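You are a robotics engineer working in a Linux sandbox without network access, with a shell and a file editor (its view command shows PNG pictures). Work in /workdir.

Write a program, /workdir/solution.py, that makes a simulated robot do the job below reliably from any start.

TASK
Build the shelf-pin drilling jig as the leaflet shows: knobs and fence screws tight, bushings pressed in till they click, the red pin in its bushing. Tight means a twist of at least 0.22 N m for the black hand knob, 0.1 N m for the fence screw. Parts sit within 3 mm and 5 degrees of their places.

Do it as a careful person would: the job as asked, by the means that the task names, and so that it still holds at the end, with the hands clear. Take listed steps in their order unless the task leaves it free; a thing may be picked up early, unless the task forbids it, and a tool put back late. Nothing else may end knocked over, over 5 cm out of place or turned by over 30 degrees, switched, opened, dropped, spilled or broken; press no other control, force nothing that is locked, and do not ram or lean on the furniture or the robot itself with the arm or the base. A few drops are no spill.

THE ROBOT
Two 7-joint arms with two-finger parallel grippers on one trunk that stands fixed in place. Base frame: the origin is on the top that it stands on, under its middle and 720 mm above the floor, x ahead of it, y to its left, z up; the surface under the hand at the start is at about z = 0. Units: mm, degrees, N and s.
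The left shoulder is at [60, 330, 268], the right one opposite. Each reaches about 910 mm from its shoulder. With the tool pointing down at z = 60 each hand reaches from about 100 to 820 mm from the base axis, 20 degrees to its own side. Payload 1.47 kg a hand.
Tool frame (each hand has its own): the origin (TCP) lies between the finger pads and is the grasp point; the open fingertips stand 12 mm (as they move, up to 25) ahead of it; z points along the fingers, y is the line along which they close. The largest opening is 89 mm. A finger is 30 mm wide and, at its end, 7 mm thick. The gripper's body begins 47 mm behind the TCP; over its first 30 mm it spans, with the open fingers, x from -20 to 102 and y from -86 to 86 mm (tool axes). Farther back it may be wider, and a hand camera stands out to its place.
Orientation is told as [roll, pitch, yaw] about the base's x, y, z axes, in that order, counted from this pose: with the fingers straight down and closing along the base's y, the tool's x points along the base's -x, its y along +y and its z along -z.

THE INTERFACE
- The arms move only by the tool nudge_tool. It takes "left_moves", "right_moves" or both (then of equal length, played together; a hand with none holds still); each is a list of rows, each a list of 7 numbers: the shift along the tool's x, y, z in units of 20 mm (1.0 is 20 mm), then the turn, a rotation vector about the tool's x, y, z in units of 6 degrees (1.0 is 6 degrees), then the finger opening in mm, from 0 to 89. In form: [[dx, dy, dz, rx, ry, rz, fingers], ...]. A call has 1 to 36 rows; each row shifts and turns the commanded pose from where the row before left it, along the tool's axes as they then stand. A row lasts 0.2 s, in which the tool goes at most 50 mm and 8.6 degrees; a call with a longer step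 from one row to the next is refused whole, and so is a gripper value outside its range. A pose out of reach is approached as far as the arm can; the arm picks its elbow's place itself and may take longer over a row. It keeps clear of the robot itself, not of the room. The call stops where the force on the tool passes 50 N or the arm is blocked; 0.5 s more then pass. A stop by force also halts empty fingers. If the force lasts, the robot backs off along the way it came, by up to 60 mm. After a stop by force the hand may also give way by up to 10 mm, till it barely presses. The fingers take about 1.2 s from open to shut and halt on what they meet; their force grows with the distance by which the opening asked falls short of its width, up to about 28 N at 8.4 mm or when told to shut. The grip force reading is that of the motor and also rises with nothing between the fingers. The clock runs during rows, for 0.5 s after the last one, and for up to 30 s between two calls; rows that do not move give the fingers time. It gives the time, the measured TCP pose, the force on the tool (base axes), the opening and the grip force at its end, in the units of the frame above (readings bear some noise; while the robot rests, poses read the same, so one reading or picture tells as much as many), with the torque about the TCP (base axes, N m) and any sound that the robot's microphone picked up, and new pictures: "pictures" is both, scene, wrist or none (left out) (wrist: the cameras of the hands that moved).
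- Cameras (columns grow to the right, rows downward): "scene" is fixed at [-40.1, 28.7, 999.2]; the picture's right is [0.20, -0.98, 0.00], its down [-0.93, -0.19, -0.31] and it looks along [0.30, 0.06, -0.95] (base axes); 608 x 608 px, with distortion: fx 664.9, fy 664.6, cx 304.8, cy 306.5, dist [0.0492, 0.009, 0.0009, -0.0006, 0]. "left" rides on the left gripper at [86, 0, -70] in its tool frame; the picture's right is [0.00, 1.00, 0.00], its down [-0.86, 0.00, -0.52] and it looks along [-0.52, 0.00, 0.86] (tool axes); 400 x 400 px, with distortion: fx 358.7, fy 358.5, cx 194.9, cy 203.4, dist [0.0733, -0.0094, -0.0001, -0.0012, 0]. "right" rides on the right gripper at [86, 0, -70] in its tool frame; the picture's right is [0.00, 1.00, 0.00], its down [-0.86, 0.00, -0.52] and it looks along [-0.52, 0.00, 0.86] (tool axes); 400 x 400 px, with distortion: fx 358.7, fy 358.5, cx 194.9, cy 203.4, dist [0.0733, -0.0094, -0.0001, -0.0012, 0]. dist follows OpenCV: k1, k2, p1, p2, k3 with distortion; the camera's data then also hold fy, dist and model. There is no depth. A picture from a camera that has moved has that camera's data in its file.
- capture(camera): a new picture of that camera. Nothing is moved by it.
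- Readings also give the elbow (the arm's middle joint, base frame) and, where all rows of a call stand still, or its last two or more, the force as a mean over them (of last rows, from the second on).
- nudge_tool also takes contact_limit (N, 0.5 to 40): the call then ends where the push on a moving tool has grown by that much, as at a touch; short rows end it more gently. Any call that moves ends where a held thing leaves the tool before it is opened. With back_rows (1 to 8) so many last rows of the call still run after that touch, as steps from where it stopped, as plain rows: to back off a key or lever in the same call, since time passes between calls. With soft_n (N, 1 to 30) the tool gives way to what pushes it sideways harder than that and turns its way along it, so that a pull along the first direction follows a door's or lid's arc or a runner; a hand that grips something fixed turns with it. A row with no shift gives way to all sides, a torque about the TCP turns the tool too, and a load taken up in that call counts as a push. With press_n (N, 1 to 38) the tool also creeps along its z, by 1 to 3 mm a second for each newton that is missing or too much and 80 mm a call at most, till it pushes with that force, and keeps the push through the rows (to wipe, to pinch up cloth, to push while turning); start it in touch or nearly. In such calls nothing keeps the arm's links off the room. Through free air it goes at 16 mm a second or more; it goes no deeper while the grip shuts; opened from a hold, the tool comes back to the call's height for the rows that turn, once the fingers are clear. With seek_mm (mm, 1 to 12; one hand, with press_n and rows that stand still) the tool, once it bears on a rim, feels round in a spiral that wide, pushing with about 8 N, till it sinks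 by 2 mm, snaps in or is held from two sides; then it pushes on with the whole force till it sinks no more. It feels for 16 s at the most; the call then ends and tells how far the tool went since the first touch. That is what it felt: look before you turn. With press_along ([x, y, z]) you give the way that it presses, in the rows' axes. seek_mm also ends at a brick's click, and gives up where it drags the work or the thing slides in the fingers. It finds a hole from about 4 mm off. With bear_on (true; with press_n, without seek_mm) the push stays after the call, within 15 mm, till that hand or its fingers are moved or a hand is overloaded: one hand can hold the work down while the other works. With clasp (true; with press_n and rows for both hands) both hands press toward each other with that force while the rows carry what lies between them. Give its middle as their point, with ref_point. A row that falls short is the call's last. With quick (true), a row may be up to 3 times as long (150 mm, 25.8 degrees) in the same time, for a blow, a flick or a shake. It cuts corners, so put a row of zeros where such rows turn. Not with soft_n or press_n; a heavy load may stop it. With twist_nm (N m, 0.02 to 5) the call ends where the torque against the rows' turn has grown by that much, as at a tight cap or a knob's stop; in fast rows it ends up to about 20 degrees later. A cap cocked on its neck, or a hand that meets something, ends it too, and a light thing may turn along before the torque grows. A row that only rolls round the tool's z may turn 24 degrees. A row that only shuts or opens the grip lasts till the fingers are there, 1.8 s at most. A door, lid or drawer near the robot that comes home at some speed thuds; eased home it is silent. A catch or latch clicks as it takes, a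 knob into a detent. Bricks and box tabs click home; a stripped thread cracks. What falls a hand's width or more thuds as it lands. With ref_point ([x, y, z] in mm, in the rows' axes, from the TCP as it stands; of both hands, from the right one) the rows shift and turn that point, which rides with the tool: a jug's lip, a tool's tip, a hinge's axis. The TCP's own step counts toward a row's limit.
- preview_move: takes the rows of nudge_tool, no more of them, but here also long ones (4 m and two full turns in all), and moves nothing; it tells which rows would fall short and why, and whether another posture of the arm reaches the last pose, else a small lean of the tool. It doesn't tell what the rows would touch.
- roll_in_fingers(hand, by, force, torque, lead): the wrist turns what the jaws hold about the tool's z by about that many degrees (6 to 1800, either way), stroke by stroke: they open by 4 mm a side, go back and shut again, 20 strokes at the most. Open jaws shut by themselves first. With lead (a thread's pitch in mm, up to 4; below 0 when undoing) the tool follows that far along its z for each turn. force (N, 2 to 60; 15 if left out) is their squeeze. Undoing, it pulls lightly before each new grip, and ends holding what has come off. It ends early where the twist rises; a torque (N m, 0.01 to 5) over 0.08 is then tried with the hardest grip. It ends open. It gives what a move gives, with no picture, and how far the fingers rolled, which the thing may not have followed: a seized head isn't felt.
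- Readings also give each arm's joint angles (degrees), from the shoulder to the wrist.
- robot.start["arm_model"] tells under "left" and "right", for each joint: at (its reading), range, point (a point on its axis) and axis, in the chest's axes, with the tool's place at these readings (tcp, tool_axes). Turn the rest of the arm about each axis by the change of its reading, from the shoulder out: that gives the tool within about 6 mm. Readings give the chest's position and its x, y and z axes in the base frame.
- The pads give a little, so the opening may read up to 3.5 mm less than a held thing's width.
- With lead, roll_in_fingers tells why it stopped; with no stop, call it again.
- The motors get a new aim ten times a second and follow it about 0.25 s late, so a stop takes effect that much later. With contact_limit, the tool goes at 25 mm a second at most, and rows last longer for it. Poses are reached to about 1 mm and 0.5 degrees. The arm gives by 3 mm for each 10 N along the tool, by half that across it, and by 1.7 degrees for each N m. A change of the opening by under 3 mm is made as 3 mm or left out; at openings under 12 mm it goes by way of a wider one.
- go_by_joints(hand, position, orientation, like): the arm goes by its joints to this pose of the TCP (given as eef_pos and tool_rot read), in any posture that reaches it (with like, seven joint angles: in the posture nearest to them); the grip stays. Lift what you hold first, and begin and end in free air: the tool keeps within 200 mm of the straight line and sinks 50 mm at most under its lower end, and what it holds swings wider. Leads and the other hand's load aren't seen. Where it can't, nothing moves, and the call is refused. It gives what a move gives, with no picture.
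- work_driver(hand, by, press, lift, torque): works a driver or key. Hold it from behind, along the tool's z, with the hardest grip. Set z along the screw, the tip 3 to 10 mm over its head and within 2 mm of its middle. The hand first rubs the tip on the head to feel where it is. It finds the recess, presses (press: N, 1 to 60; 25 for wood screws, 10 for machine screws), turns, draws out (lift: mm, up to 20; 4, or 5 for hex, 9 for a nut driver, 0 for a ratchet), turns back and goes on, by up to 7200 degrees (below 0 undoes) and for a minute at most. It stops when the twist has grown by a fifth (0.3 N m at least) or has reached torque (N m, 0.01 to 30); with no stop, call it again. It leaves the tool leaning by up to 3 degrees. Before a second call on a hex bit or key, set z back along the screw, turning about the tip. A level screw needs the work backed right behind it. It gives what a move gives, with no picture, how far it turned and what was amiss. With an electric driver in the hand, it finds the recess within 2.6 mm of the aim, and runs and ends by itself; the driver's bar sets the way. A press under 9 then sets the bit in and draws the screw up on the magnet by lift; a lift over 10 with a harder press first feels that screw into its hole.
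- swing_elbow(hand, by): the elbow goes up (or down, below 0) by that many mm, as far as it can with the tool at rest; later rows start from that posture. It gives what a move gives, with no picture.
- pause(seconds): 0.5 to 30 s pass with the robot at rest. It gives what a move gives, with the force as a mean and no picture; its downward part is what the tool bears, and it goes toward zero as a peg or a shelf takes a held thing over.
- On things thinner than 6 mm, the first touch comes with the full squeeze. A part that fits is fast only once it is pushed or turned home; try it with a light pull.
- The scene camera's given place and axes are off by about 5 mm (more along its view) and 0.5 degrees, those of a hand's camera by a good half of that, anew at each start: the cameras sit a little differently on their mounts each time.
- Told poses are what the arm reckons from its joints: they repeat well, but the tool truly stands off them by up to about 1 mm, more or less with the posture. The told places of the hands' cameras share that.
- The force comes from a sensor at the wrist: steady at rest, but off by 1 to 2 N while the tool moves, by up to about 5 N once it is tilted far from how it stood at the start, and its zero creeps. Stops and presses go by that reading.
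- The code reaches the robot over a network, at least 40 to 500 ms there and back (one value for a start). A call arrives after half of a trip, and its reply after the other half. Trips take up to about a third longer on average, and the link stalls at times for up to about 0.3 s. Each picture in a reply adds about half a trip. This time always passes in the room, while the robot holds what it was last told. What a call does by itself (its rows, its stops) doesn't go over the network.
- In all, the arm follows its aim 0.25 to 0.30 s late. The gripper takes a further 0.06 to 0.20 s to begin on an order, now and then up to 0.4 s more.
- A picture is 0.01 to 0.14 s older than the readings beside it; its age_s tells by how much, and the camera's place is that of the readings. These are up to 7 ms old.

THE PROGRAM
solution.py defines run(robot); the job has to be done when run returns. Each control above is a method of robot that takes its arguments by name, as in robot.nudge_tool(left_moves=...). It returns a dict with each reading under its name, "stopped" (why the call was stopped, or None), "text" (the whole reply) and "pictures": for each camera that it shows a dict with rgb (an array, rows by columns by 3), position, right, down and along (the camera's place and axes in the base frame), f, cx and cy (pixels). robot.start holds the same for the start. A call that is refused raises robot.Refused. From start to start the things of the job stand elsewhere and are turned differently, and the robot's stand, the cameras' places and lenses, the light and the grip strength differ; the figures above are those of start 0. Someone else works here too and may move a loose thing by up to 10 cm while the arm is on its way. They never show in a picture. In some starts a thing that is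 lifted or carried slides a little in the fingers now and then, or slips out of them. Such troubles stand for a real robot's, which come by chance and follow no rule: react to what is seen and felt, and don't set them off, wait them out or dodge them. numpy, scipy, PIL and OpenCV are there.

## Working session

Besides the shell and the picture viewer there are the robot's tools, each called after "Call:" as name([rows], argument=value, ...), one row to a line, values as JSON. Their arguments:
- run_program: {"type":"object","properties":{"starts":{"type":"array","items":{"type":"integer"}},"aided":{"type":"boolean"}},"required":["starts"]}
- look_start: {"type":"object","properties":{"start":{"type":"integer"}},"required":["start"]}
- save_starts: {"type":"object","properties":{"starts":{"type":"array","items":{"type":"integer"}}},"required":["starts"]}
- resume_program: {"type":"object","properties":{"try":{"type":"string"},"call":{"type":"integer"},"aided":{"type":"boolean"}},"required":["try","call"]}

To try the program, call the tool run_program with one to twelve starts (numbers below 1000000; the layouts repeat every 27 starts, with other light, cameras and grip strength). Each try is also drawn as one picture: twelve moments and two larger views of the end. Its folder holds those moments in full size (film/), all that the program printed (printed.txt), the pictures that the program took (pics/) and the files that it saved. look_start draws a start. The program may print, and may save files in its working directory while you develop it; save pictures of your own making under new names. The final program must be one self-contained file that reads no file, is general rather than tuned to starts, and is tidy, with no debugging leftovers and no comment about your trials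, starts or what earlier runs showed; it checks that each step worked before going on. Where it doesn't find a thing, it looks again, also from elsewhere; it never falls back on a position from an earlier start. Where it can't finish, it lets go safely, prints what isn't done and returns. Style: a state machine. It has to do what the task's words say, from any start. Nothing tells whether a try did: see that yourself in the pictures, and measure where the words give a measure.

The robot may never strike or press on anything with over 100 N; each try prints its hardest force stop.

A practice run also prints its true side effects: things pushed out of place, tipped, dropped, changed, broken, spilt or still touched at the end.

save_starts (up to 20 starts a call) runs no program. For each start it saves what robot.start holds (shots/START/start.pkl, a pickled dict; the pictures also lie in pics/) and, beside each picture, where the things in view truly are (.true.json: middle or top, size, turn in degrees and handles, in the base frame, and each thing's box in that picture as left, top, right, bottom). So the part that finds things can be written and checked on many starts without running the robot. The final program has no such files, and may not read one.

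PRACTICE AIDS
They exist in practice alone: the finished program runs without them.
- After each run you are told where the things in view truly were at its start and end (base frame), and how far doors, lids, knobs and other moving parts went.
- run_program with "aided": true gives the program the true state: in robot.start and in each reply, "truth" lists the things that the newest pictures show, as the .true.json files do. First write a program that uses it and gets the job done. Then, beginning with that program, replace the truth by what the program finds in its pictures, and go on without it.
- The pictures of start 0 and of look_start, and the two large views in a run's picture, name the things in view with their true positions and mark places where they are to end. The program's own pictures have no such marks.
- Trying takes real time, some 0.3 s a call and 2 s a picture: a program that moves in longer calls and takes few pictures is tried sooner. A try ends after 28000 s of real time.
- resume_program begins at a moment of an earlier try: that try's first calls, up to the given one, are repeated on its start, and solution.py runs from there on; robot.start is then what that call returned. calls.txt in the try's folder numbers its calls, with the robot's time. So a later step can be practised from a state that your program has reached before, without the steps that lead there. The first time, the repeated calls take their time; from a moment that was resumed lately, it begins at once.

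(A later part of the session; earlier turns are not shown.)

```bash
cd /workdir; sed -n 1,345p src/f_build.py
```

```text
# ---------------------------------------------------------------- the job

# Where a part belongs on the jig. rim: the height of its top as its foot meets the stud or the hole.
# mark: the outline of what receives it, with that outline's height.
Seat = namedtuple("Seat", "kind x y rim top mark")
SPACER_SEATS = [Seat(SPACER, BAR_X, y, STUD_TOP + 20, SPACER_TOP, None) for y in STUD_YS]
BAR_SEAT = Seat(BAR, BAR_X, 0, STUD_TOP + 18, BAR_TOP, None)
WASHER_SEATS = [Seat(WASHER, BAR_X, y, STUD_TOP + 2, WASHER_TOP, None) for y in STUD_YS]
KNOB_SEATS = [Seat(KNOB, BAR_X, y, STUD_TOP + 22.5, KNOB_TOP, None) for y in STUD_YS]
BUSHING_SEATS = [Seat(BUSHING, BAR_X, y, BAR_TOP + 25, BUSHING_TOP, (holes(6.2, [0]), BAR_TOP)) for y in BUSHING_YS]
PIN_SEAT = Seat(PIN, BAR_X, BUSHING_YS[-1], BUSHING_TOP + 47, PIN_TOP, (BUSHING.outlines, BUSHING_TOP))
FENCE_SEAT = Seat(FENCE, FENCE_X, 0, BASE_TOP + 20, FENCE_TOP, None)
SCREW_SEATS = [Seat(SCREW, FENCE_X, y, FENCE_TOP + 34, LOOSE_SCREW_TOP, (holes(3.3, [0]), FENCE_TOP)) for y in SCREW_YS]

# The places, round the one aimed at, at which a part is tried on its seat.
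PECKS = [np.zeros(2)] + [spot((0, 0, angle + 30 * ring), 1.2 * ring, 0) for ring in (1, 1.75) for angle in range(0, 360, 60)]
PARKS = {"left": (300, 540, HIGH), "right": (300, -540, HIGH)}
LOOKOUTS = [(330, 180), (380, 60), (280, 290), (450, 180)]
COLUMNS = [part for shoulder in SHOULDERS.values() for part in post(shoulder, 400, 75, 400)]
HALF_TURNS = np.arange(-720, 361, 180)
ATTEMPTS = 5


def plan_pushes(start, goal, tray, posts):
    """First pushes, best first, that lead a flat washer between the posts (x, y, radius) to the goal.

    Gives the end of each push, and how far to the side of the washer the shut fingers go behind it.
    """
    nodes = np.array([start, goal, *(spot(tray, x, y) for x in range(-36, 13, 6) for y in range(-63, 64, 7))])
    margins = (PARTS_TRAY.size[:2] - abs((nodes - tray[:2]) @ turn(tray[2])[:2, :2])).min(1)
    ways = nodes - nodes[:, None]
    lengths = np.linalg.norm(ways, axis=2, keepdims=True) + 1e-9
    ahead, aside = (np.einsum("ijk,ipk->ijp", axis / lengths, posts[:, :2] - nodes[:, None])
                    for axis in (ways, ways[..., ::-1] * (-1, 1)))
    washer = np.where(ahead > 0, np.hypot(np.maximum(ahead - lengths, 0), aside) - WASHER.size[0], np.inf)
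    beyond = np.maximum(0, np.maximum(-35 - ahead, ahead - lengths + 8))
    sides = (0, 4, -4, 8, -8)
    rooms = np.array([(np.minimum(washer, np.hypot(beyond, np.maximum(0, abs(aside - side) - 15))) - posts[:, 2])
                      .min(2).clip(1e-3, 6) - abs(side) / 1e5 for side in sides])
    lengths = lengths[..., 0]
    costs = np.where((lengths > 1) & (margins > 3 + lengths / 14), 1 + lengths / 200 + 3 / rooms.max(0), np.inf)
    rest = np.where(np.arange(len(nodes)) == 1, 0, np.inf)
    for _ in range(5):
        rest = np.minimum(rest, (costs + rest).min(1))
    totals = costs[0] + rest
    return [(nodes[k], sides[rooms[:, 0, k].argmax()]) for k in np.argsort(totals)[:30] if totals[k] < 30]


class Builder:
    """What is known about the bench, and the steps of the job."""

    def __init__(self, robot):
        self.robot, self.left, self.right = robot, Hand(robot, "left"), Hand(robot, "right")
        self.jig, self.bench, self.seated, self.things, self.leaflet = None, None, [], [], []
        self.doubted, self.surveys, self.stand, self.troubles = [], 0, None, []

    # ------------------------------------------------------------ knowing where things are

    def pose_of(self, seat):
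        return np.array([*spot(self.jig, seat.x, seat.y), self.jig[2], seat.top])

    @property
    def tray(self):
        for thing in self.things:
            if thing.kind is PARTS_TRAY:
                return thing
        raise Trouble("the parts tray is not in sight")

    @property
    def pegs(self):
        return [spot(thing.pose, *peg) for thing in self.things if thing.kind is PARTS_TRAY for peg in PEGS]

    def jig_blocks(self):
        return [part for seat in self.seated for part in Thing(seat.kind, self.pose_of(seat)).blocks]

    def obstacles(self, but=()):
        blocks = COLUMNS + self.leaflet + [part for thing in self.things if thing not in but for part in thing.blocks]
        if self.jig is not None:
            blocks += Thing(BASE, self.jig).blocks + self.jig_blocks()
            blocks += [part for y in STUD_YS for part in post(spot(self.jig, BAR_X, y), STUD_TOP, 4, STUD_TOP)]
        return blocks + [part for peg in self.pegs for part in post(peg, PEG_TOP, PEG_RADIUS, PEG_TOP)]

    def look_from(self, hand, place, height, yaw=ALONG):
        self.travel(hand, (*place[:2], height), yaw)
        view = hand.look()
        view.blocks += self.leaflet
        return view

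    def find_jig(self):
        """Finds the base, looking from one place after another."""
        self.use(self.left, WIDE)
        for lookout in LOOKOUTS:
            view = self.look_from(self.left, lookout, HIGH)
            bases = find(BASE, [view], lookout, (170, 260))
            if bases and bases[0].score > 0.4:
                self.jig = bases[0].pose
                self.bench = self.jig if self.bench is None else self.bench
                self.things = self.things or find(BAR, [view], spot(self.jig, 130, 0), 130, least=0.3)[:1]
                return
        raise Trouble("the base is not in sight")

    def calibrate(self, hand):
        """Learns how the camera sits from views all round the base, and the fingertips' height by touch."""
        self.use(hand, WIDE)
        middle = spot(self.jig, 30, 0)
        low, high = hand.yaw_range(middle)
        yaws = [yaw for yaw in range(90, -451, -90) if low - 5 < yaw < high + 5]
        views = [self.look_from(hand, middle, 130, yaw) for yaw in yaws]
        views += [self.look_from(hand, middle - 50 * turn(yaw)[:2, 0], 250, yaw) for yaw in yaws[::-1] if yaw % 180 == 0]
        bars = [(BAR.outlines, thing.pose) for thing in self.things if thing.kind is BAR]
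        correction, _ = fit_mount(views, [(BASE_CLOSE_UP, self.jig), *bars])
        for view in views:
            view.remount(correction)
        pose, share = fit(views, BASE_CLOSE_UP, self.jig, 10, free=(1, 1, 1, 0))
        if share < 0.7:
            raise Trouble("the views of the base do not agree")
        self.jig = pose
        hand.calibrate(views, correction)
        hand.opening = 24
        self.travel(hand, (*spot(self.jig, -23, 0), BASE_TOP + 33), ALONG)
        hand.slide(BASE_TOP + 18, 0.7, 2.5)
        excess = hand.tcp[2] - fingertips(hand.width) - BASE_TOP
        if abs(excess) > 2.5:
            raise Trouble("the base is not felt")
        hand.shift_readings((0, 0, excess))
        hand.slide(LOW, 30)

    def survey(self):
        """Looks over the bench and notes all that is not yet on the jig; each time from other places."""
        shift = spot((0, 0, 130 * self.surveys), 35 * (self.surveys > 0), 0)
        self.surveys += 1
        sights = []
        for hand, places in ((self.left, ((30, 340), (130, 340), (130, 130), (60, 130))),
                             (self.right, ((110, -190), (10, -220)))):
            self.use(hand, WIDE)
            sights += [self.look_from(hand, spot(self.bench, *place) + shift, HIGH) for place in places]
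        left, middle, right = sights[:2], sights[2:4], sights[4:]
        self.leaflet = self.leaflet or find_leaflet(sights[:4], spot(self.bench, 250, 0), (100, 160))
        for view in sights:
            view.blocks += self.leaflet + self.jig_blocks()
        self.things = [thing for thing in self.things if thing.kind in (BUSHING_TRAY, PARTS_TRAY)]
        for kind, count, views, centre, half in (
                (BUSHING_TRAY, 1, left, (30, 280), 80), (PARTS_TRAY, 1, right, (30, -280), 80),
                (BAR, 1, middle, (60, 0), (210, 160)), (FENCE, 1, middle, (60, 0), (210, 160)),
                (SPACER, 2, left + middle, (90, 170), (240, 320)), (KNOB, 2, left + middle, (90, 170), (240, 320)),
                (BUSHING, 6, left + middle, (50, 170), (200, 320)), (PIN, 1, right, (30, -250), 170),
                (WASHER, 2, right, (30, -250), 170), (SCREW, 2, right, (30, -250), 170),
                (DRIVER, 1, right, (110, -260), 150)):
            missing = count - sum(known.kind is kind for known in self.things + self.seated)
            if missing > 0:
                found = find(kind, views, spot(self.bench, *centre), half, self.pegs, 0.4)
                found.sort(key=lambda thing: any(apart(thing.pose, place) < 6 for place in self.doubted))
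                self.things += [thing for thing in found if not self.is_phantom(thing)][:missing]

    def is_phantom(self, thing):
        """Whether it would reach into the jig or a tray."""
        middle = np.array([[*thing.pose[:2], thing.pose[3] - 1]])
        solids = [box(other.pose, other.kind.size) for other in (Thing(BASE, self.jig), *self.things) if not other.is_round]
        return clearance(middle, solids + self.jig_blocks()) < (0 if thing.is_round else 5)

    def sight_jig(self, hand, seat):
        """Goes over the seat and measures the jig from there; gives the view."""
        for _ in range(3):
            pose = self.pose_of(seat)
            view = self.look_from(hand, pose, LOW, pose[2] + ALONG)
            blocks = self.jig_blocks() + (self.load_in(hand, view).blocks if hand.load else [])
            jig, share = fit([view], BASE_CLOSE_UP, self.jig, 5, blocks, (1, 1, 1, 0))
            if share < 0.6:
                self.refind_jig(hand)
            else:
                self.jig = jig
                if apart(self.pose_of(seat), pose) < 4:
                    return view
        raise Trouble("the jig is not where it was")

    def refind_jig(self, hand):
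        view = self.look_from(hand, spot(self.jig, 0, 60), HIGH)
        bases = find(BASE, [view], self.jig[:2], 130)
        if bases:
            self.jig = bases[0].pose

    @staticmethod
    def load_in(hand, view):
        """The held thing, where it is thought to be in this view."""
        x, y, top = view.tcp + view.tool @ hand.load.offset
        return Thing(hand.load.kind, (x, y, bearing((0, 0), -view.tool[:2, 0]) + hand.load.skew, top))

    def confirm(self, hand, seat, proud=0):
        """Looks whether the part is on its seat, or stands proud of it by this much."""
        view = self.sight_jig(hand, seat)
        expected = Thing(seat.kind, self.pose_of(seat) + (0, 0, 0, proud))
        seen = expected.measured([view], 2, self.jig_blocks())
        if seen.share < 0.4 or apart(seen.pose, expected.pose) > 2:
            raise Trouble(f"the {seat.kind.name} is not on its seat")
        self.seated.append(seat)

    # ------------------------------------------------------------ moving about

    def use(self, hand, opening=None):
        """Gets the other hand out of this one's way."""
        self.park(self.right if hand is self.left else self.left)
        if opening and not hand.load:
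            hand.opening = opening

    def park(self, hand):
        if np.linalg.norm(hand.aim - PARKS[hand.side]) > 10:
            self.travel(hand, PARKS[hand.side], ALONG)

    def travel(self, hand, place, yaw):
        """Goes up, across and down, by the first route that keeps clear of all tall things."""
        if apart(hand.aim, place) < 8 and abs(hand.yaw - yaw) < 6:
            hand.move((place, yaw))
            return
        tall = [part for part in self.obstacles() if part.origin[2] + part.high[2] > PIN_TOP + 5]
        routes = []
        for level in (LOW, HIGH):
            first, last = max(level, hand.aim[2]), max(level, place[2])
            routes.append([((*hand.aim[:2], max(first, last)), hand.yaw), ((*place[:2], max(first, last)), yaw)])
            if self.jig is not None:
                pivot = spot(self.jig, 30, 0)
                turns = np.clip((hand.yaw, yaw), *hand.yaw_range(pivot))
                routes.append([((*hand.aim[:2], first), hand.yaw), ((*pivot, first), turns[0]),
                               ((*pivot, last), turns[1]), ((*place[:2], last), yaw)])
        routes = [route for route in routes if all(hand.reaches(at) for at, _ in route)] or routes

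        def room(route):
            steps = hand.line(route, 30, 15)[len(hand.line(route[:1], 30, 15)) - 1:]
            return min(15, *(clearance(hand.shape(*step)[::3], tall) for step in steps))

        route = routes[0] if room(routes[0]) >= 15 else max(routes, key=lambda route: round(room(route) / 3))
        hand.move(*route, (place, yaw))

    # ------------------------------------------------------------ taking things

    def next_thing(self, kind):
        """The thing of this kind to take next. Washers on pegs come first, then the one nearest the tray's corner."""
        choice = [thing for thing in self.things if thing.kind.size == kind.size]
        if not choice:
            raise Trouble(f"no {kind.name} is in sight")
        if kind is WASHER:
            corner = self.corner(self.right)
            choice.sort(key=lambda washer: (washer.pose[3] != PEG_TOP, apart(washer.pose, corner)))
        return choice[0]

    def hand_for(self, kind):
        """The hand that holds a thing, else the nearer one, unless its arm cannot fold so far."""
        for hand in (self.left, self.right):
            if hand.load:
                return hand
        reaches = {hand: apart(self.next_thing(kind).pose, SHOULDERS[hand.side]) for hand in (self.left, self.right)}
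        swaps = sum(isinstance(trouble, OutOfReach) for trouble in self.troubles) + (min(reaches.values()) < 188)
        return sorted(reaches, key=reaches.get)[int(swaps % 2)]

    def roomiest_yaw(self, hand, places, yaws, opening, but):
        """The yaw at which the hand has most room with its TCP at these places, and that room."""
        low, high = hand.yaw_range(places[0])
        tips = places[0][2] - fingertips(opening)
        blocks = [part for part in self.obstacles(but)
                  if part.origin[2] + part.high[2] > tips and clearance(np.array(places), [part]) < 200]
        rooms = {yaw: min(9, *(clearance(hand.shape(place, turn(yaw) @ DOWN, opening), blocks) for place in places))
                 for yaw in yaws if low < yaw < high}
        yaw = max(rooms, key=lambda yaw: rooms[yaw] - abs(yaw - ALONG) / 150)
        return yaw, rooms[yaw]

    def grip_pose(self, hand, thing):
        """The place of the TCP and the yaw at which the thing is to be gripped."""
        x, y, heading, top = thing.pose
        place = np.array([x, y, top - thing.kind.bite + fingertips(2 * thing.kind.size[0])])
        if not thing.is_round:
            return place, heading + ALONG
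        yaws = heading + HALF_TURNS if thing.kind is LEANING_WASHER else range(-450, 91, 10)
        return place, self.roomiest_yaw(hand, [place], yaws, hand.opening, [thing])[0]

    def examine(self, hand, kind):
        """Brings the hand over a thing of this kind and measures it from there."""
        thing = self.next_thing(kind)
        _, yaw = self.grip_pose(hand, thing)
        for _ in range(3):
            top = thing.pose[3]
            views = [self.look_from(hand, thing.pose, height, yaw) for height in (max(LOW, top + 110), top + 75)]
            if kind is WASHER:
                tray = self.tray.measured(views, 3)
                self.tray.pose = tray.pose if tray.share > 0.6 else self.tray.pose
            if kind is DRIVER or thing.is_round:
                found = find(kind, views, thing.pose[:2], 15, self.pegs, 0.55)
            else:
                found = [seen for seen in [thing.measured(views, 6)] if seen.share > 0.55]
            self.things.remove(thing)
            if not found:
                self.doubted.append(thing.pose)
                raise Trouble(f"the {kind.name} is not where it was")
            before, thing = thing, found[0]
            self.things.insert(0, thing)
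            earlier, (_, yaw) = yaw, self.grip_pose(hand, thing)
            if apart(thing.pose, before.pose) < 10 and abs(yaw - earlier) < 25:
                break
        return thing

    def fetch(self, hand, kind):
        """Finds a thing of this kind and takes it."""
        self.use(hand, 2 * kind.size[0] + (26 if kind is DRIVER else 11))
        if kind is WASHER:
            self.fetch_washer(hand)
        else:
            thing = self.examine(hand, kind)
            self.take(hand, thing, *self.grip_pose(hand, thing))

    def take(self, hand, thing, place, yaw):
        """Grips a thing from above and lifts it clear."""
        kind, (x, y, heading, top) = thing.kind, thing.pose
        hand.settle((*place[:2], top + 10 + fingertips(hand.opening)), yaw)
        if hand.slide(place[2], 2, 3):
            raise Trouble(f"the fingers do not get round the {kind.name}")
        hand.grip(0)
        if abs(hand.width - 2 * kind.size[0]) > 2.5:
            raise Trouble(f"the fingers missed the {kind.name}")
        self.things.remove(thing)
        offset = hand.tool.T @ ((x, y, top) - hand.tcp) * (1, 0, 1)
        hand.load = Load(kind, offset, heading - yaw, hand.tcp, yaw)
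        hand.slide(hand.aim[2] + (90 if kind is DRIVER else 25), 4)
        self.check_load(hand)

    @staticmethod
    def check_load(hand):
        if abs(hand.width - 2 * hand.load.kind.size[0]) > 2.5:
            name, hand.load = hand.load.kind.name, None
            raise Trouble(f"the {name} is lost")

    @staticmethod
    def let_go(hand, height=LOW):
        kind, hand.load = hand.load.kind, None
        hand.grip(2 * kind.size[0] + (26 if kind is DRIVER else 9))
        hand.slide(hand.aim[2] + 20, 8)
        hand.slide(max(height, hand.aim[2]), 30)

    # ------------------------------------------------------------ washers that are off their pegs

    def fetch_washer(self, hand):
        """A flat washer is too thin to pinch: it is pushed out over a corner of the tray and taken there."""
        for _ in range(12):
            hand.opening = 34
            washer = self.examine(hand, WASHER)
            if washer.pose[3] == PEG_TOP:
```

```bash
cd /workdir; sed -n 346,680p src/f_build.py
```

```text
                return self.take(hand, washer, *self.grip_pose(hand, washer))
            corner = self.corner(hand)
            inward, aside = turn(corner[2])[:2, :2].T @ (washer.pose[:2] - corner[:2])
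            if washer.kind is LEANING_WASHER:
                self.take(hand, washer, *self.grip_pose(hand, washer))
                self.lay_flat(hand, spot(corner, 18, 0))
            elif inward < 7.5 and abs(aside) < 4:
                return self.take(hand, washer, *self.corner_grip(hand, corner)[:2])
            else:
                self.push(hand, washer, spot(corner, 6, 0))
        raise Trouble("the washer does not get to the tray's corner")

    def corner(self, hand):
        """The roomier of the tray's corners by the pegs, with the heading that points into the tray."""
        pose, (width, length, _) = self.tray.pose, PARTS_TRAY.size
        corners = [(*spot(pose, -width, -sign * length), pose[2] + 45 * sign) for sign in (1, -1)]
        return max(corners, key=lambda corner: self.corner_grip(hand, corner)[2])

    def corner_grip(self, hand, corner):
        place = np.array([*spot(corner, -4.2, 0), PARTS_TRAY.size[2] - 3.3 + fingertips(24)])
        washers = [thing for thing in self.things if thing.kind.size == WASHER.size]
        return place, *self.roomiest_yaw(hand, [place], corner[2] + HALF_TURNS, 34, [self.tray, *washers])

    def lay_flat(self, hand, place):
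        """Puts down on the tray a washer that is held aslant."""
        top = PARTS_TRAY.size[2] + WASHER.size[2]
        self.travel(hand, (*place, top + 40), ALONG)
        hand.slide(top + 2 - hand.load.offset[2], 1, 1.5)
        self.let_go(hand, 0)
        self.things.insert(0, Thing(WASHER, (*place, 0, top)))

    def push(self, hand, washer, goal):
        """Pushes a flat washer one straight stretch towards the goal, with the side of the shut fingers."""
        others = [(*thing.pose[:2], thing.kind.size[0]) for thing in self.things if thing.is_round and thing is not washer]
        posts = np.array([(*peg, PEG_RADIUS) for peg in self.pegs] + others)
        height = PARTS_TRAY.size[2] + fingertips(0)
        if washer.pose[3] != PARTS_TRAY.size[2] + WASHER.size[2]:
            raise Trouble("the washer lies where it cannot be picked up")
        for end, side in plan_pushes(washer.pose[:2], goal, self.tray.pose, posts):
            heading = bearing(washer.pose, end)
            first, last = (np.array([*spot((*place[:2], heading), -behind, side), height])
                           for place, behind in ((washer.pose, 23), (end, 19)))
            yaw, room = self.roomiest_yaw(hand, [first, last], heading + ALONG + HALF_TURNS, 0, [washer])
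            if room > 1:
                break
        else:
            raise Trouble("there is no room to push the washer")
        hand.opening = 0
        hand.move((first + (0, 0, 50), yaw))
        hand.settle(first + (0, 0, 15), yaw)
        hand.slide(height - 3, 1, 2)
        if hand.tcp[2] > height + 1.5:
            raise Trouble("the fingers do not get behind the washer")
        hand.glide(hand.aim + (*(last - hand.tcp)[:2], -0.4), 2, 8)
        washer.pose[:2] = spot((*hand.tcp[:2], heading), 19, -side)
        hand.glide(np.array([*spot((*hand.aim[:2], heading), -2, 0), height + 6]), 3)
        hand.slide(height + 50, 20)

    # ------------------------------------------------------------ putting things in place

    def carry_to(self, hand, seat):
        """Brings the part over its seat, fetching it if need be; gives the pose at which it is to go down."""
        if not hand.load:
            if not Thing(seat.kind, np.zeros(4)).is_round:
                self.use(hand, 60)
                self.sight_jig(hand, seat)
            self.fetch(hand, seat.kind)
        view = self.sight_jig(hand, seat)
        self.check_load(hand)
        expected = self.load_in(hand, view)
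        seen = expected.measured([view], 3)
        if seen.share > 0.5:
            shift = view.tool.T @ (*(seen.pose - expected.pose)[:2], 0)
            shift[0] *= abs(shift[0]) > 1.8
            skew = hand.load.skew + seen.pose[2] - expected.pose[2]
            hand.load = hand.load._replace(offset=hand.load.offset + shift, skew=skew)
        pose = self.pose_of(seat)
        if seat.mark:
            outlines, height = seat.mark
            mark, share = fit([view], outlines, (*pose[:3], height), 2, expected.blocks)
            if share > 0.5 and apart(mark, pose) < 1.5:
                pose[:2] = mark[:2]
        return pose

    @staticmethod
    def insert(hand, pose, rim):
        """Feels the held thing past the rim, trying round about, and lowers it till it rests."""
        load = hand.load
        yaw = hand.yaw if Thing(load.kind, pose).is_round else pose[2] - load.skew
        offset = turn(yaw) @ DOWN @ load.offset
        is_plug = load.kind in (BUSHING, PIN, FENCE, SCREW)
        height = rim + 10
        for peck in PECKS[:2] if is_plug else PECKS:
            hand.settle(np.array([*(pose[:2] + peck), height]) - offset, yaw)
            rests = hand.slide(max(rim - 6, pose[3] - 4) - offset[2], 0.8, 2.5)
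            if rests and is_plug and hand.tcp[2] + offset[2] > pose[3] + 1:
                hand.seek()
            if not rests or pose[3] + 1.8 < hand.tcp[2] + offset[2] < rim - 2.2:
                rests = hand.slide(pose[3] - 5 - offset[2], 3, 5)
            top = hand.tcp[2] + offset[2]
            if not rests:
                raise Trouble(f"the seat of the {load.kind.name} is not felt")
            if top < max(rim - 5, pose[3] + 1.8):
                return top
            height = max(top, rim) + 3
            hand.slide(height - offset[2], 3)
        raise Trouble(f"the {load.kind.name} does not go in")

    def fit_part(self, seat):
        """Sets a part on its seat, and sees that it is there."""
        hand = self.hand_for(seat.kind)
        self.insert(hand, self.carry_to(hand, seat), seat.rim)
        self.let_go(hand)
        self.confirm(hand, seat)

    def press(self, hand, seat, force):
        """Presses on a seated part with the shut fingers; gives the height of its top."""
        self.use(hand)
        hand.opening = 0
        place = self.pose_of(seat)
        self.travel(hand, (*place[:2], seat.top + 14 + fingertips(0)), place[2] + ALONG)
        hand.grip(0)
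        hand.slide(seat.top - 3 + fingertips(0), 1, 3)
        if force:
            hand.slide(hand.aim[2] - 18, 1, force)
        return hand.tcp[2] - fingertips(0)

    def fit_bushing(self, seat):
        """Drops a bushing into its hole and presses it home till it clicks."""
        hand = self.left
        if seat not in self.seated:
            hand = self.hand_for(BUSHING)
            self.insert(hand, self.carry_to(hand, seat), seat.rim)
            self.let_go(hand, 0)
            self.seated.append(seat)
        height = self.press(hand, seat, 36)
        clicked = hand.heard_click
        hand.slide(LOW, 30)
        if height < seat.top - 3:
            self.seated.remove(seat)
            raise Trouble("the bushing is not in its hole")
        if not clicked and abs(height - seat.top) > 0.6:
            raise Trouble("the bushing did not click")

    def start_knob(self, seat):
        """Sets a knob on its stud and turns it onto the thread."""
        hand = self.hand_for(KNOB)
        pose = self.carry_to(hand, seat)
        self.insert(hand, pose + (0, 0, 0, 7.5), seat.rim)
        hand.slide(hand.aim[2] - 2.3, 1)
        hand.roll(240, 15, twist_nm=0.2)
        self.let_go(hand)
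        self.confirm(hand, seat, 6.5)

    def tighten_knob(self, seat):
        """Runs a knob down and tightens it, while the other hand holds the jig by the guide bar."""
        hand, helper = (self.left, self.right) if seat.y > 0 else (self.right, self.left)
        self.use(helper, 54)
        hold = BAR_SEAT._replace(y=-np.sign(seat.y) * 80)
        self.sight_jig(helper, hold)
        x, y, heading, _ = self.pose_of(hold)
        yaw = heading + (ALONG if helper is self.left else ALONG - 180)
        self.travel(helper, (x, y, BAR_TOP + 35), yaw)
        helper.settle(np.array([x, y, BAR_TOP + 32]), yaw)
        if helper.slide(BAR_TOP - 14 + fingertips(36), 3, 5):
            raise Trouble("the fingers do not get round the guide bar")
        helper.grip(0)
        hand.opening = 45
        place = self.pose_of(seat)
        first = hand.yaw_range(place)[1] - 15
        view = self.look_from(hand, place, LOW, first)
        knob = Thing(KNOB, place + (0, 0, 0, 7))
        jig, share = fit([view], BASE_CLOSE_UP, self.jig, 4, self.jig_blocks() + knob.blocks, (1, 1, 1, 0))
        if share > 0.5:
            place = spot(jig, seat.x, seat.y)
        hand.settle(np.array([*place[:2], KNOB_TOP + 40]), first)
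        if hand.slide(KNOB_TOP + 15, 3, 5):
            raise Trouble("the fingers do not get round the knob")
        twist = self.screw_down(hand)
        hand.slide(LOW, 20)
        helper.grip(54)
        helper.slide(LOW, 20)
        self.park(helper)
        if twist < 0.27:
            raise Trouble("the knob is not tight")
        height = self.press(hand, seat, 0)
        hand.slide(LOW, 30)
        if abs(height - KNOB_TOP) > 1.5:
            raise Trouble("the knob is not down")

    @staticmethod
    def screw_down(hand):
        """Turns the knob stroke by stroke till it is tight; gives the greatest twist."""
        first, height, snug, greatest = hand.yaw, hand.aim[2], False, 0
        for _ in range(18):
            slack = hand.twist
            hand.grip(0)
            if abs(hand.width - 2 * KNOB.size[0]) > 2.5:
                raise Trouble("the fingers missed the knob")
            if snug:
                while greatest < KNOB_TWIST and first - hand.yaw < 2 * LOBE:
                    hand.roll(5, 5)
                    greatest = max(greatest, hand.twist - slack)
            else:
                hand.slide(height - 1, 1)
                hand.roll(5 * LOBE, twist_nm=0.1)
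            snug = snug or bool(hand.reply["stopped"])
            hand.grip(45)
            if greatest > 0.27:
                break
            hand.slide(height, 2)
            hand.roll(-LOBE * np.floor((first + 10 - hand.yaw) / LOBE))
            first = hand.yaw
        return greatest

    # ------------------------------------------------------------ the driver

    def take_driver(self):
        """Takes the driver; the hole that it leaves in the stand tells where its bit is."""
        hand = self.right
        self.fetch(hand, DRIVER)
        load = hand.load
        hole, share = fit([hand.look()], holes(4.5, [0]), (*load.origin[:2], 0, STAND_TOP), 5)
        if share < 0.5:
            hole[:2] = load.origin[:2]
        lean = (hole[:2] - load.origin[:2]) / (load.origin[2] - STAND_TOP)
        tip = (turn(load.yaw) @ DOWN).T @ (*(lean * (DRIVER.size[2] + load.offset[2])), 0) * (1, 0, 0)
        hand.load = load._replace(offset=load.offset + tip)
        self.stand = np.array([*hole[:2], load.yaw + load.skew, DRIVER_TOP])

    def drive_screw(self, seat):
        """Sets the bit on a screw and runs the driver till its clutch clicks."""
        hand = self.right
        self.check_load(hand)
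        pose = self.pose_of(seat)
        yaw = pose[2] + ALONG
        view = self.look_from(hand, pose, HIGH - 20, yaw)
        blocks = self.load_in(hand, view).blocks
        jig, share = fit([view], BASE_CLOSE_UP, self.jig, 6, self.jig_blocks() + blocks, (1, 1, 1, 0))
        if share < 0.5:
            raise Trouble("the jig is not where it was")
        self.jig = jig
        pose = self.pose_of(seat)
        tip = turn(yaw) @ DOWN @ (hand.load.offset + (0, 0, DRIVER.size[2]))
        for peck in PECKS[:7]:
            hand.settle(np.array([*(pose[:2] + 2.5 * peck), LOOSE_SCREW_TOP + 12]) - tip, yaw)
            hand.slide(FENCE_TOP - 3 - tip[2], 1, 3)
            hand.slide(hand.aim[2] + 7, 3)
            hand.note(self.robot.work_driver(hand=hand.side, by=3600, press=12, lift=4, torque=0.3), lost=True)
            done = hand.heard_click and hand.tcp[2] + tip[2] < SCREW_TOP - 1
            hand.slide(hand.aim[2] + 20, 4)
            if done:
                return
        raise Trouble("the screw is not tight")

    def stow_driver(self):
        hand = self.right
        self.check_load(hand)
        self.travel(hand, (*self.stand[:2], HIGH - 20), hand.load.yaw)
        top = self.insert(hand, self.stand, STAND_TOP + DRIVER.size[2])
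        if top > DRIVER_TOP + 25:
            raise Trouble("the driver does not go into its stand")
        self.let_go(hand, HIGH)
        self.things.append(Thing(DRIVER, self.stand))

    # ------------------------------------------------------------ the state machine

    def clear_hands(self):
        for hand in (self.right, self.left):
            self.park(hand)

    def free_hands(self):
        """Lifts the hands off the work; one that has a load keeps it."""
        for hand in (self.left, self.right):
            if not hand.load and hand.aim[2] < LOW - 5:
                hand.grip(min(WIDE, hand.width + 10))
            if hand.aim[2] < LOW - 5:
                hand.slide(LOW, 10)

    def recover(self):
        """Frees the hands and, unless one of them has a load, looks round anew."""
        self.free_hands()
        if not (self.left.load or self.right.load):
            self.find_jig()
            if self.surveys:
                self.survey()

    def give_up(self):
        """Puts down what is held where it came from, and clears the hands."""
        self.free_hands()
        for hand in (self.left, self.right):
            if hand.load:
                self.travel(hand, (*hand.load.origin[:2], hand.load.origin[2] + 90), hand.load.yaw)
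                hand.slide(hand.load.origin[2] - 2, 2, 4)
                self.let_go(hand)
        self.clear_hands()

    def states(self):
        """The states of the job in the leaflet's order, each with its action."""
        left, right = self.left, self.right
        states = {"clear the hands": self.clear_hands, "find the jig": self.find_jig,
                  "calibrate the left hand": partial(self.calibrate, left),
                  "calibrate the right hand": partial(self.calibrate, right), "survey the bench": self.survey}
        for name, action, seats in (
                ("fit spacer", self.fit_part, SPACER_SEATS), ("fit guide bar", self.fit_part, [BAR_SEAT]),
                ("fit washer", self.fit_part, WASHER_SEATS), ("start knob", self.start_knob, KNOB_SEATS),
                ("tighten knob", self.tighten_knob, KNOB_SEATS[::-1]),
                ("press in bushing", self.fit_bushing, BUSHING_SEATS), ("fit pin", self.fit_part, [PIN_SEAT]),
                ("fit fence", self.fit_part, [FENCE_SEAT]), ("set screw", self.fit_part, SCREW_SEATS)):
            states.update({f"{name} {number}": partial(action, seat) for number, seat in enumerate(seats, 1)})
        states["take the driver"] = self.take_driver
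        states.update({f"drive screw {n}": partial(self.drive_screw, seat) for n, seat in enumerate(SCREW_SEATS, 1)})
        return {**states, "put the driver back": self.stow_driver, "withdraw": self.clear_hands}


def run(robot):
    """Goes from state to state; a state that fails leads to "recover" and back, or to "give up"."""
    builder = Builder(robot)
    actions = builder.states()
    pending = list(actions)
    actions.update({"recover": builder.recover, "give up": builder.give_up})
    state = pending[0]
    while state != "end":
        try:
            actions[state]()
        except (Trouble, robot.Refused) as trouble:
            print(f"{state}: {trouble}")
            builder.troubles.append(trouble)
            state = "end" if state == "give up" else "recover" if len(builder.troubles) < ATTEMPTS else "give up"
            continue
        if state == pending[0]:
            pending, builder.troubles = pending[1:], []
        state = "end" if state == "give up" or not pending else pending[0]
    print(f'Not done: "{pending[0]}" and all that follows it.' if pending else "The jig is built.")
```

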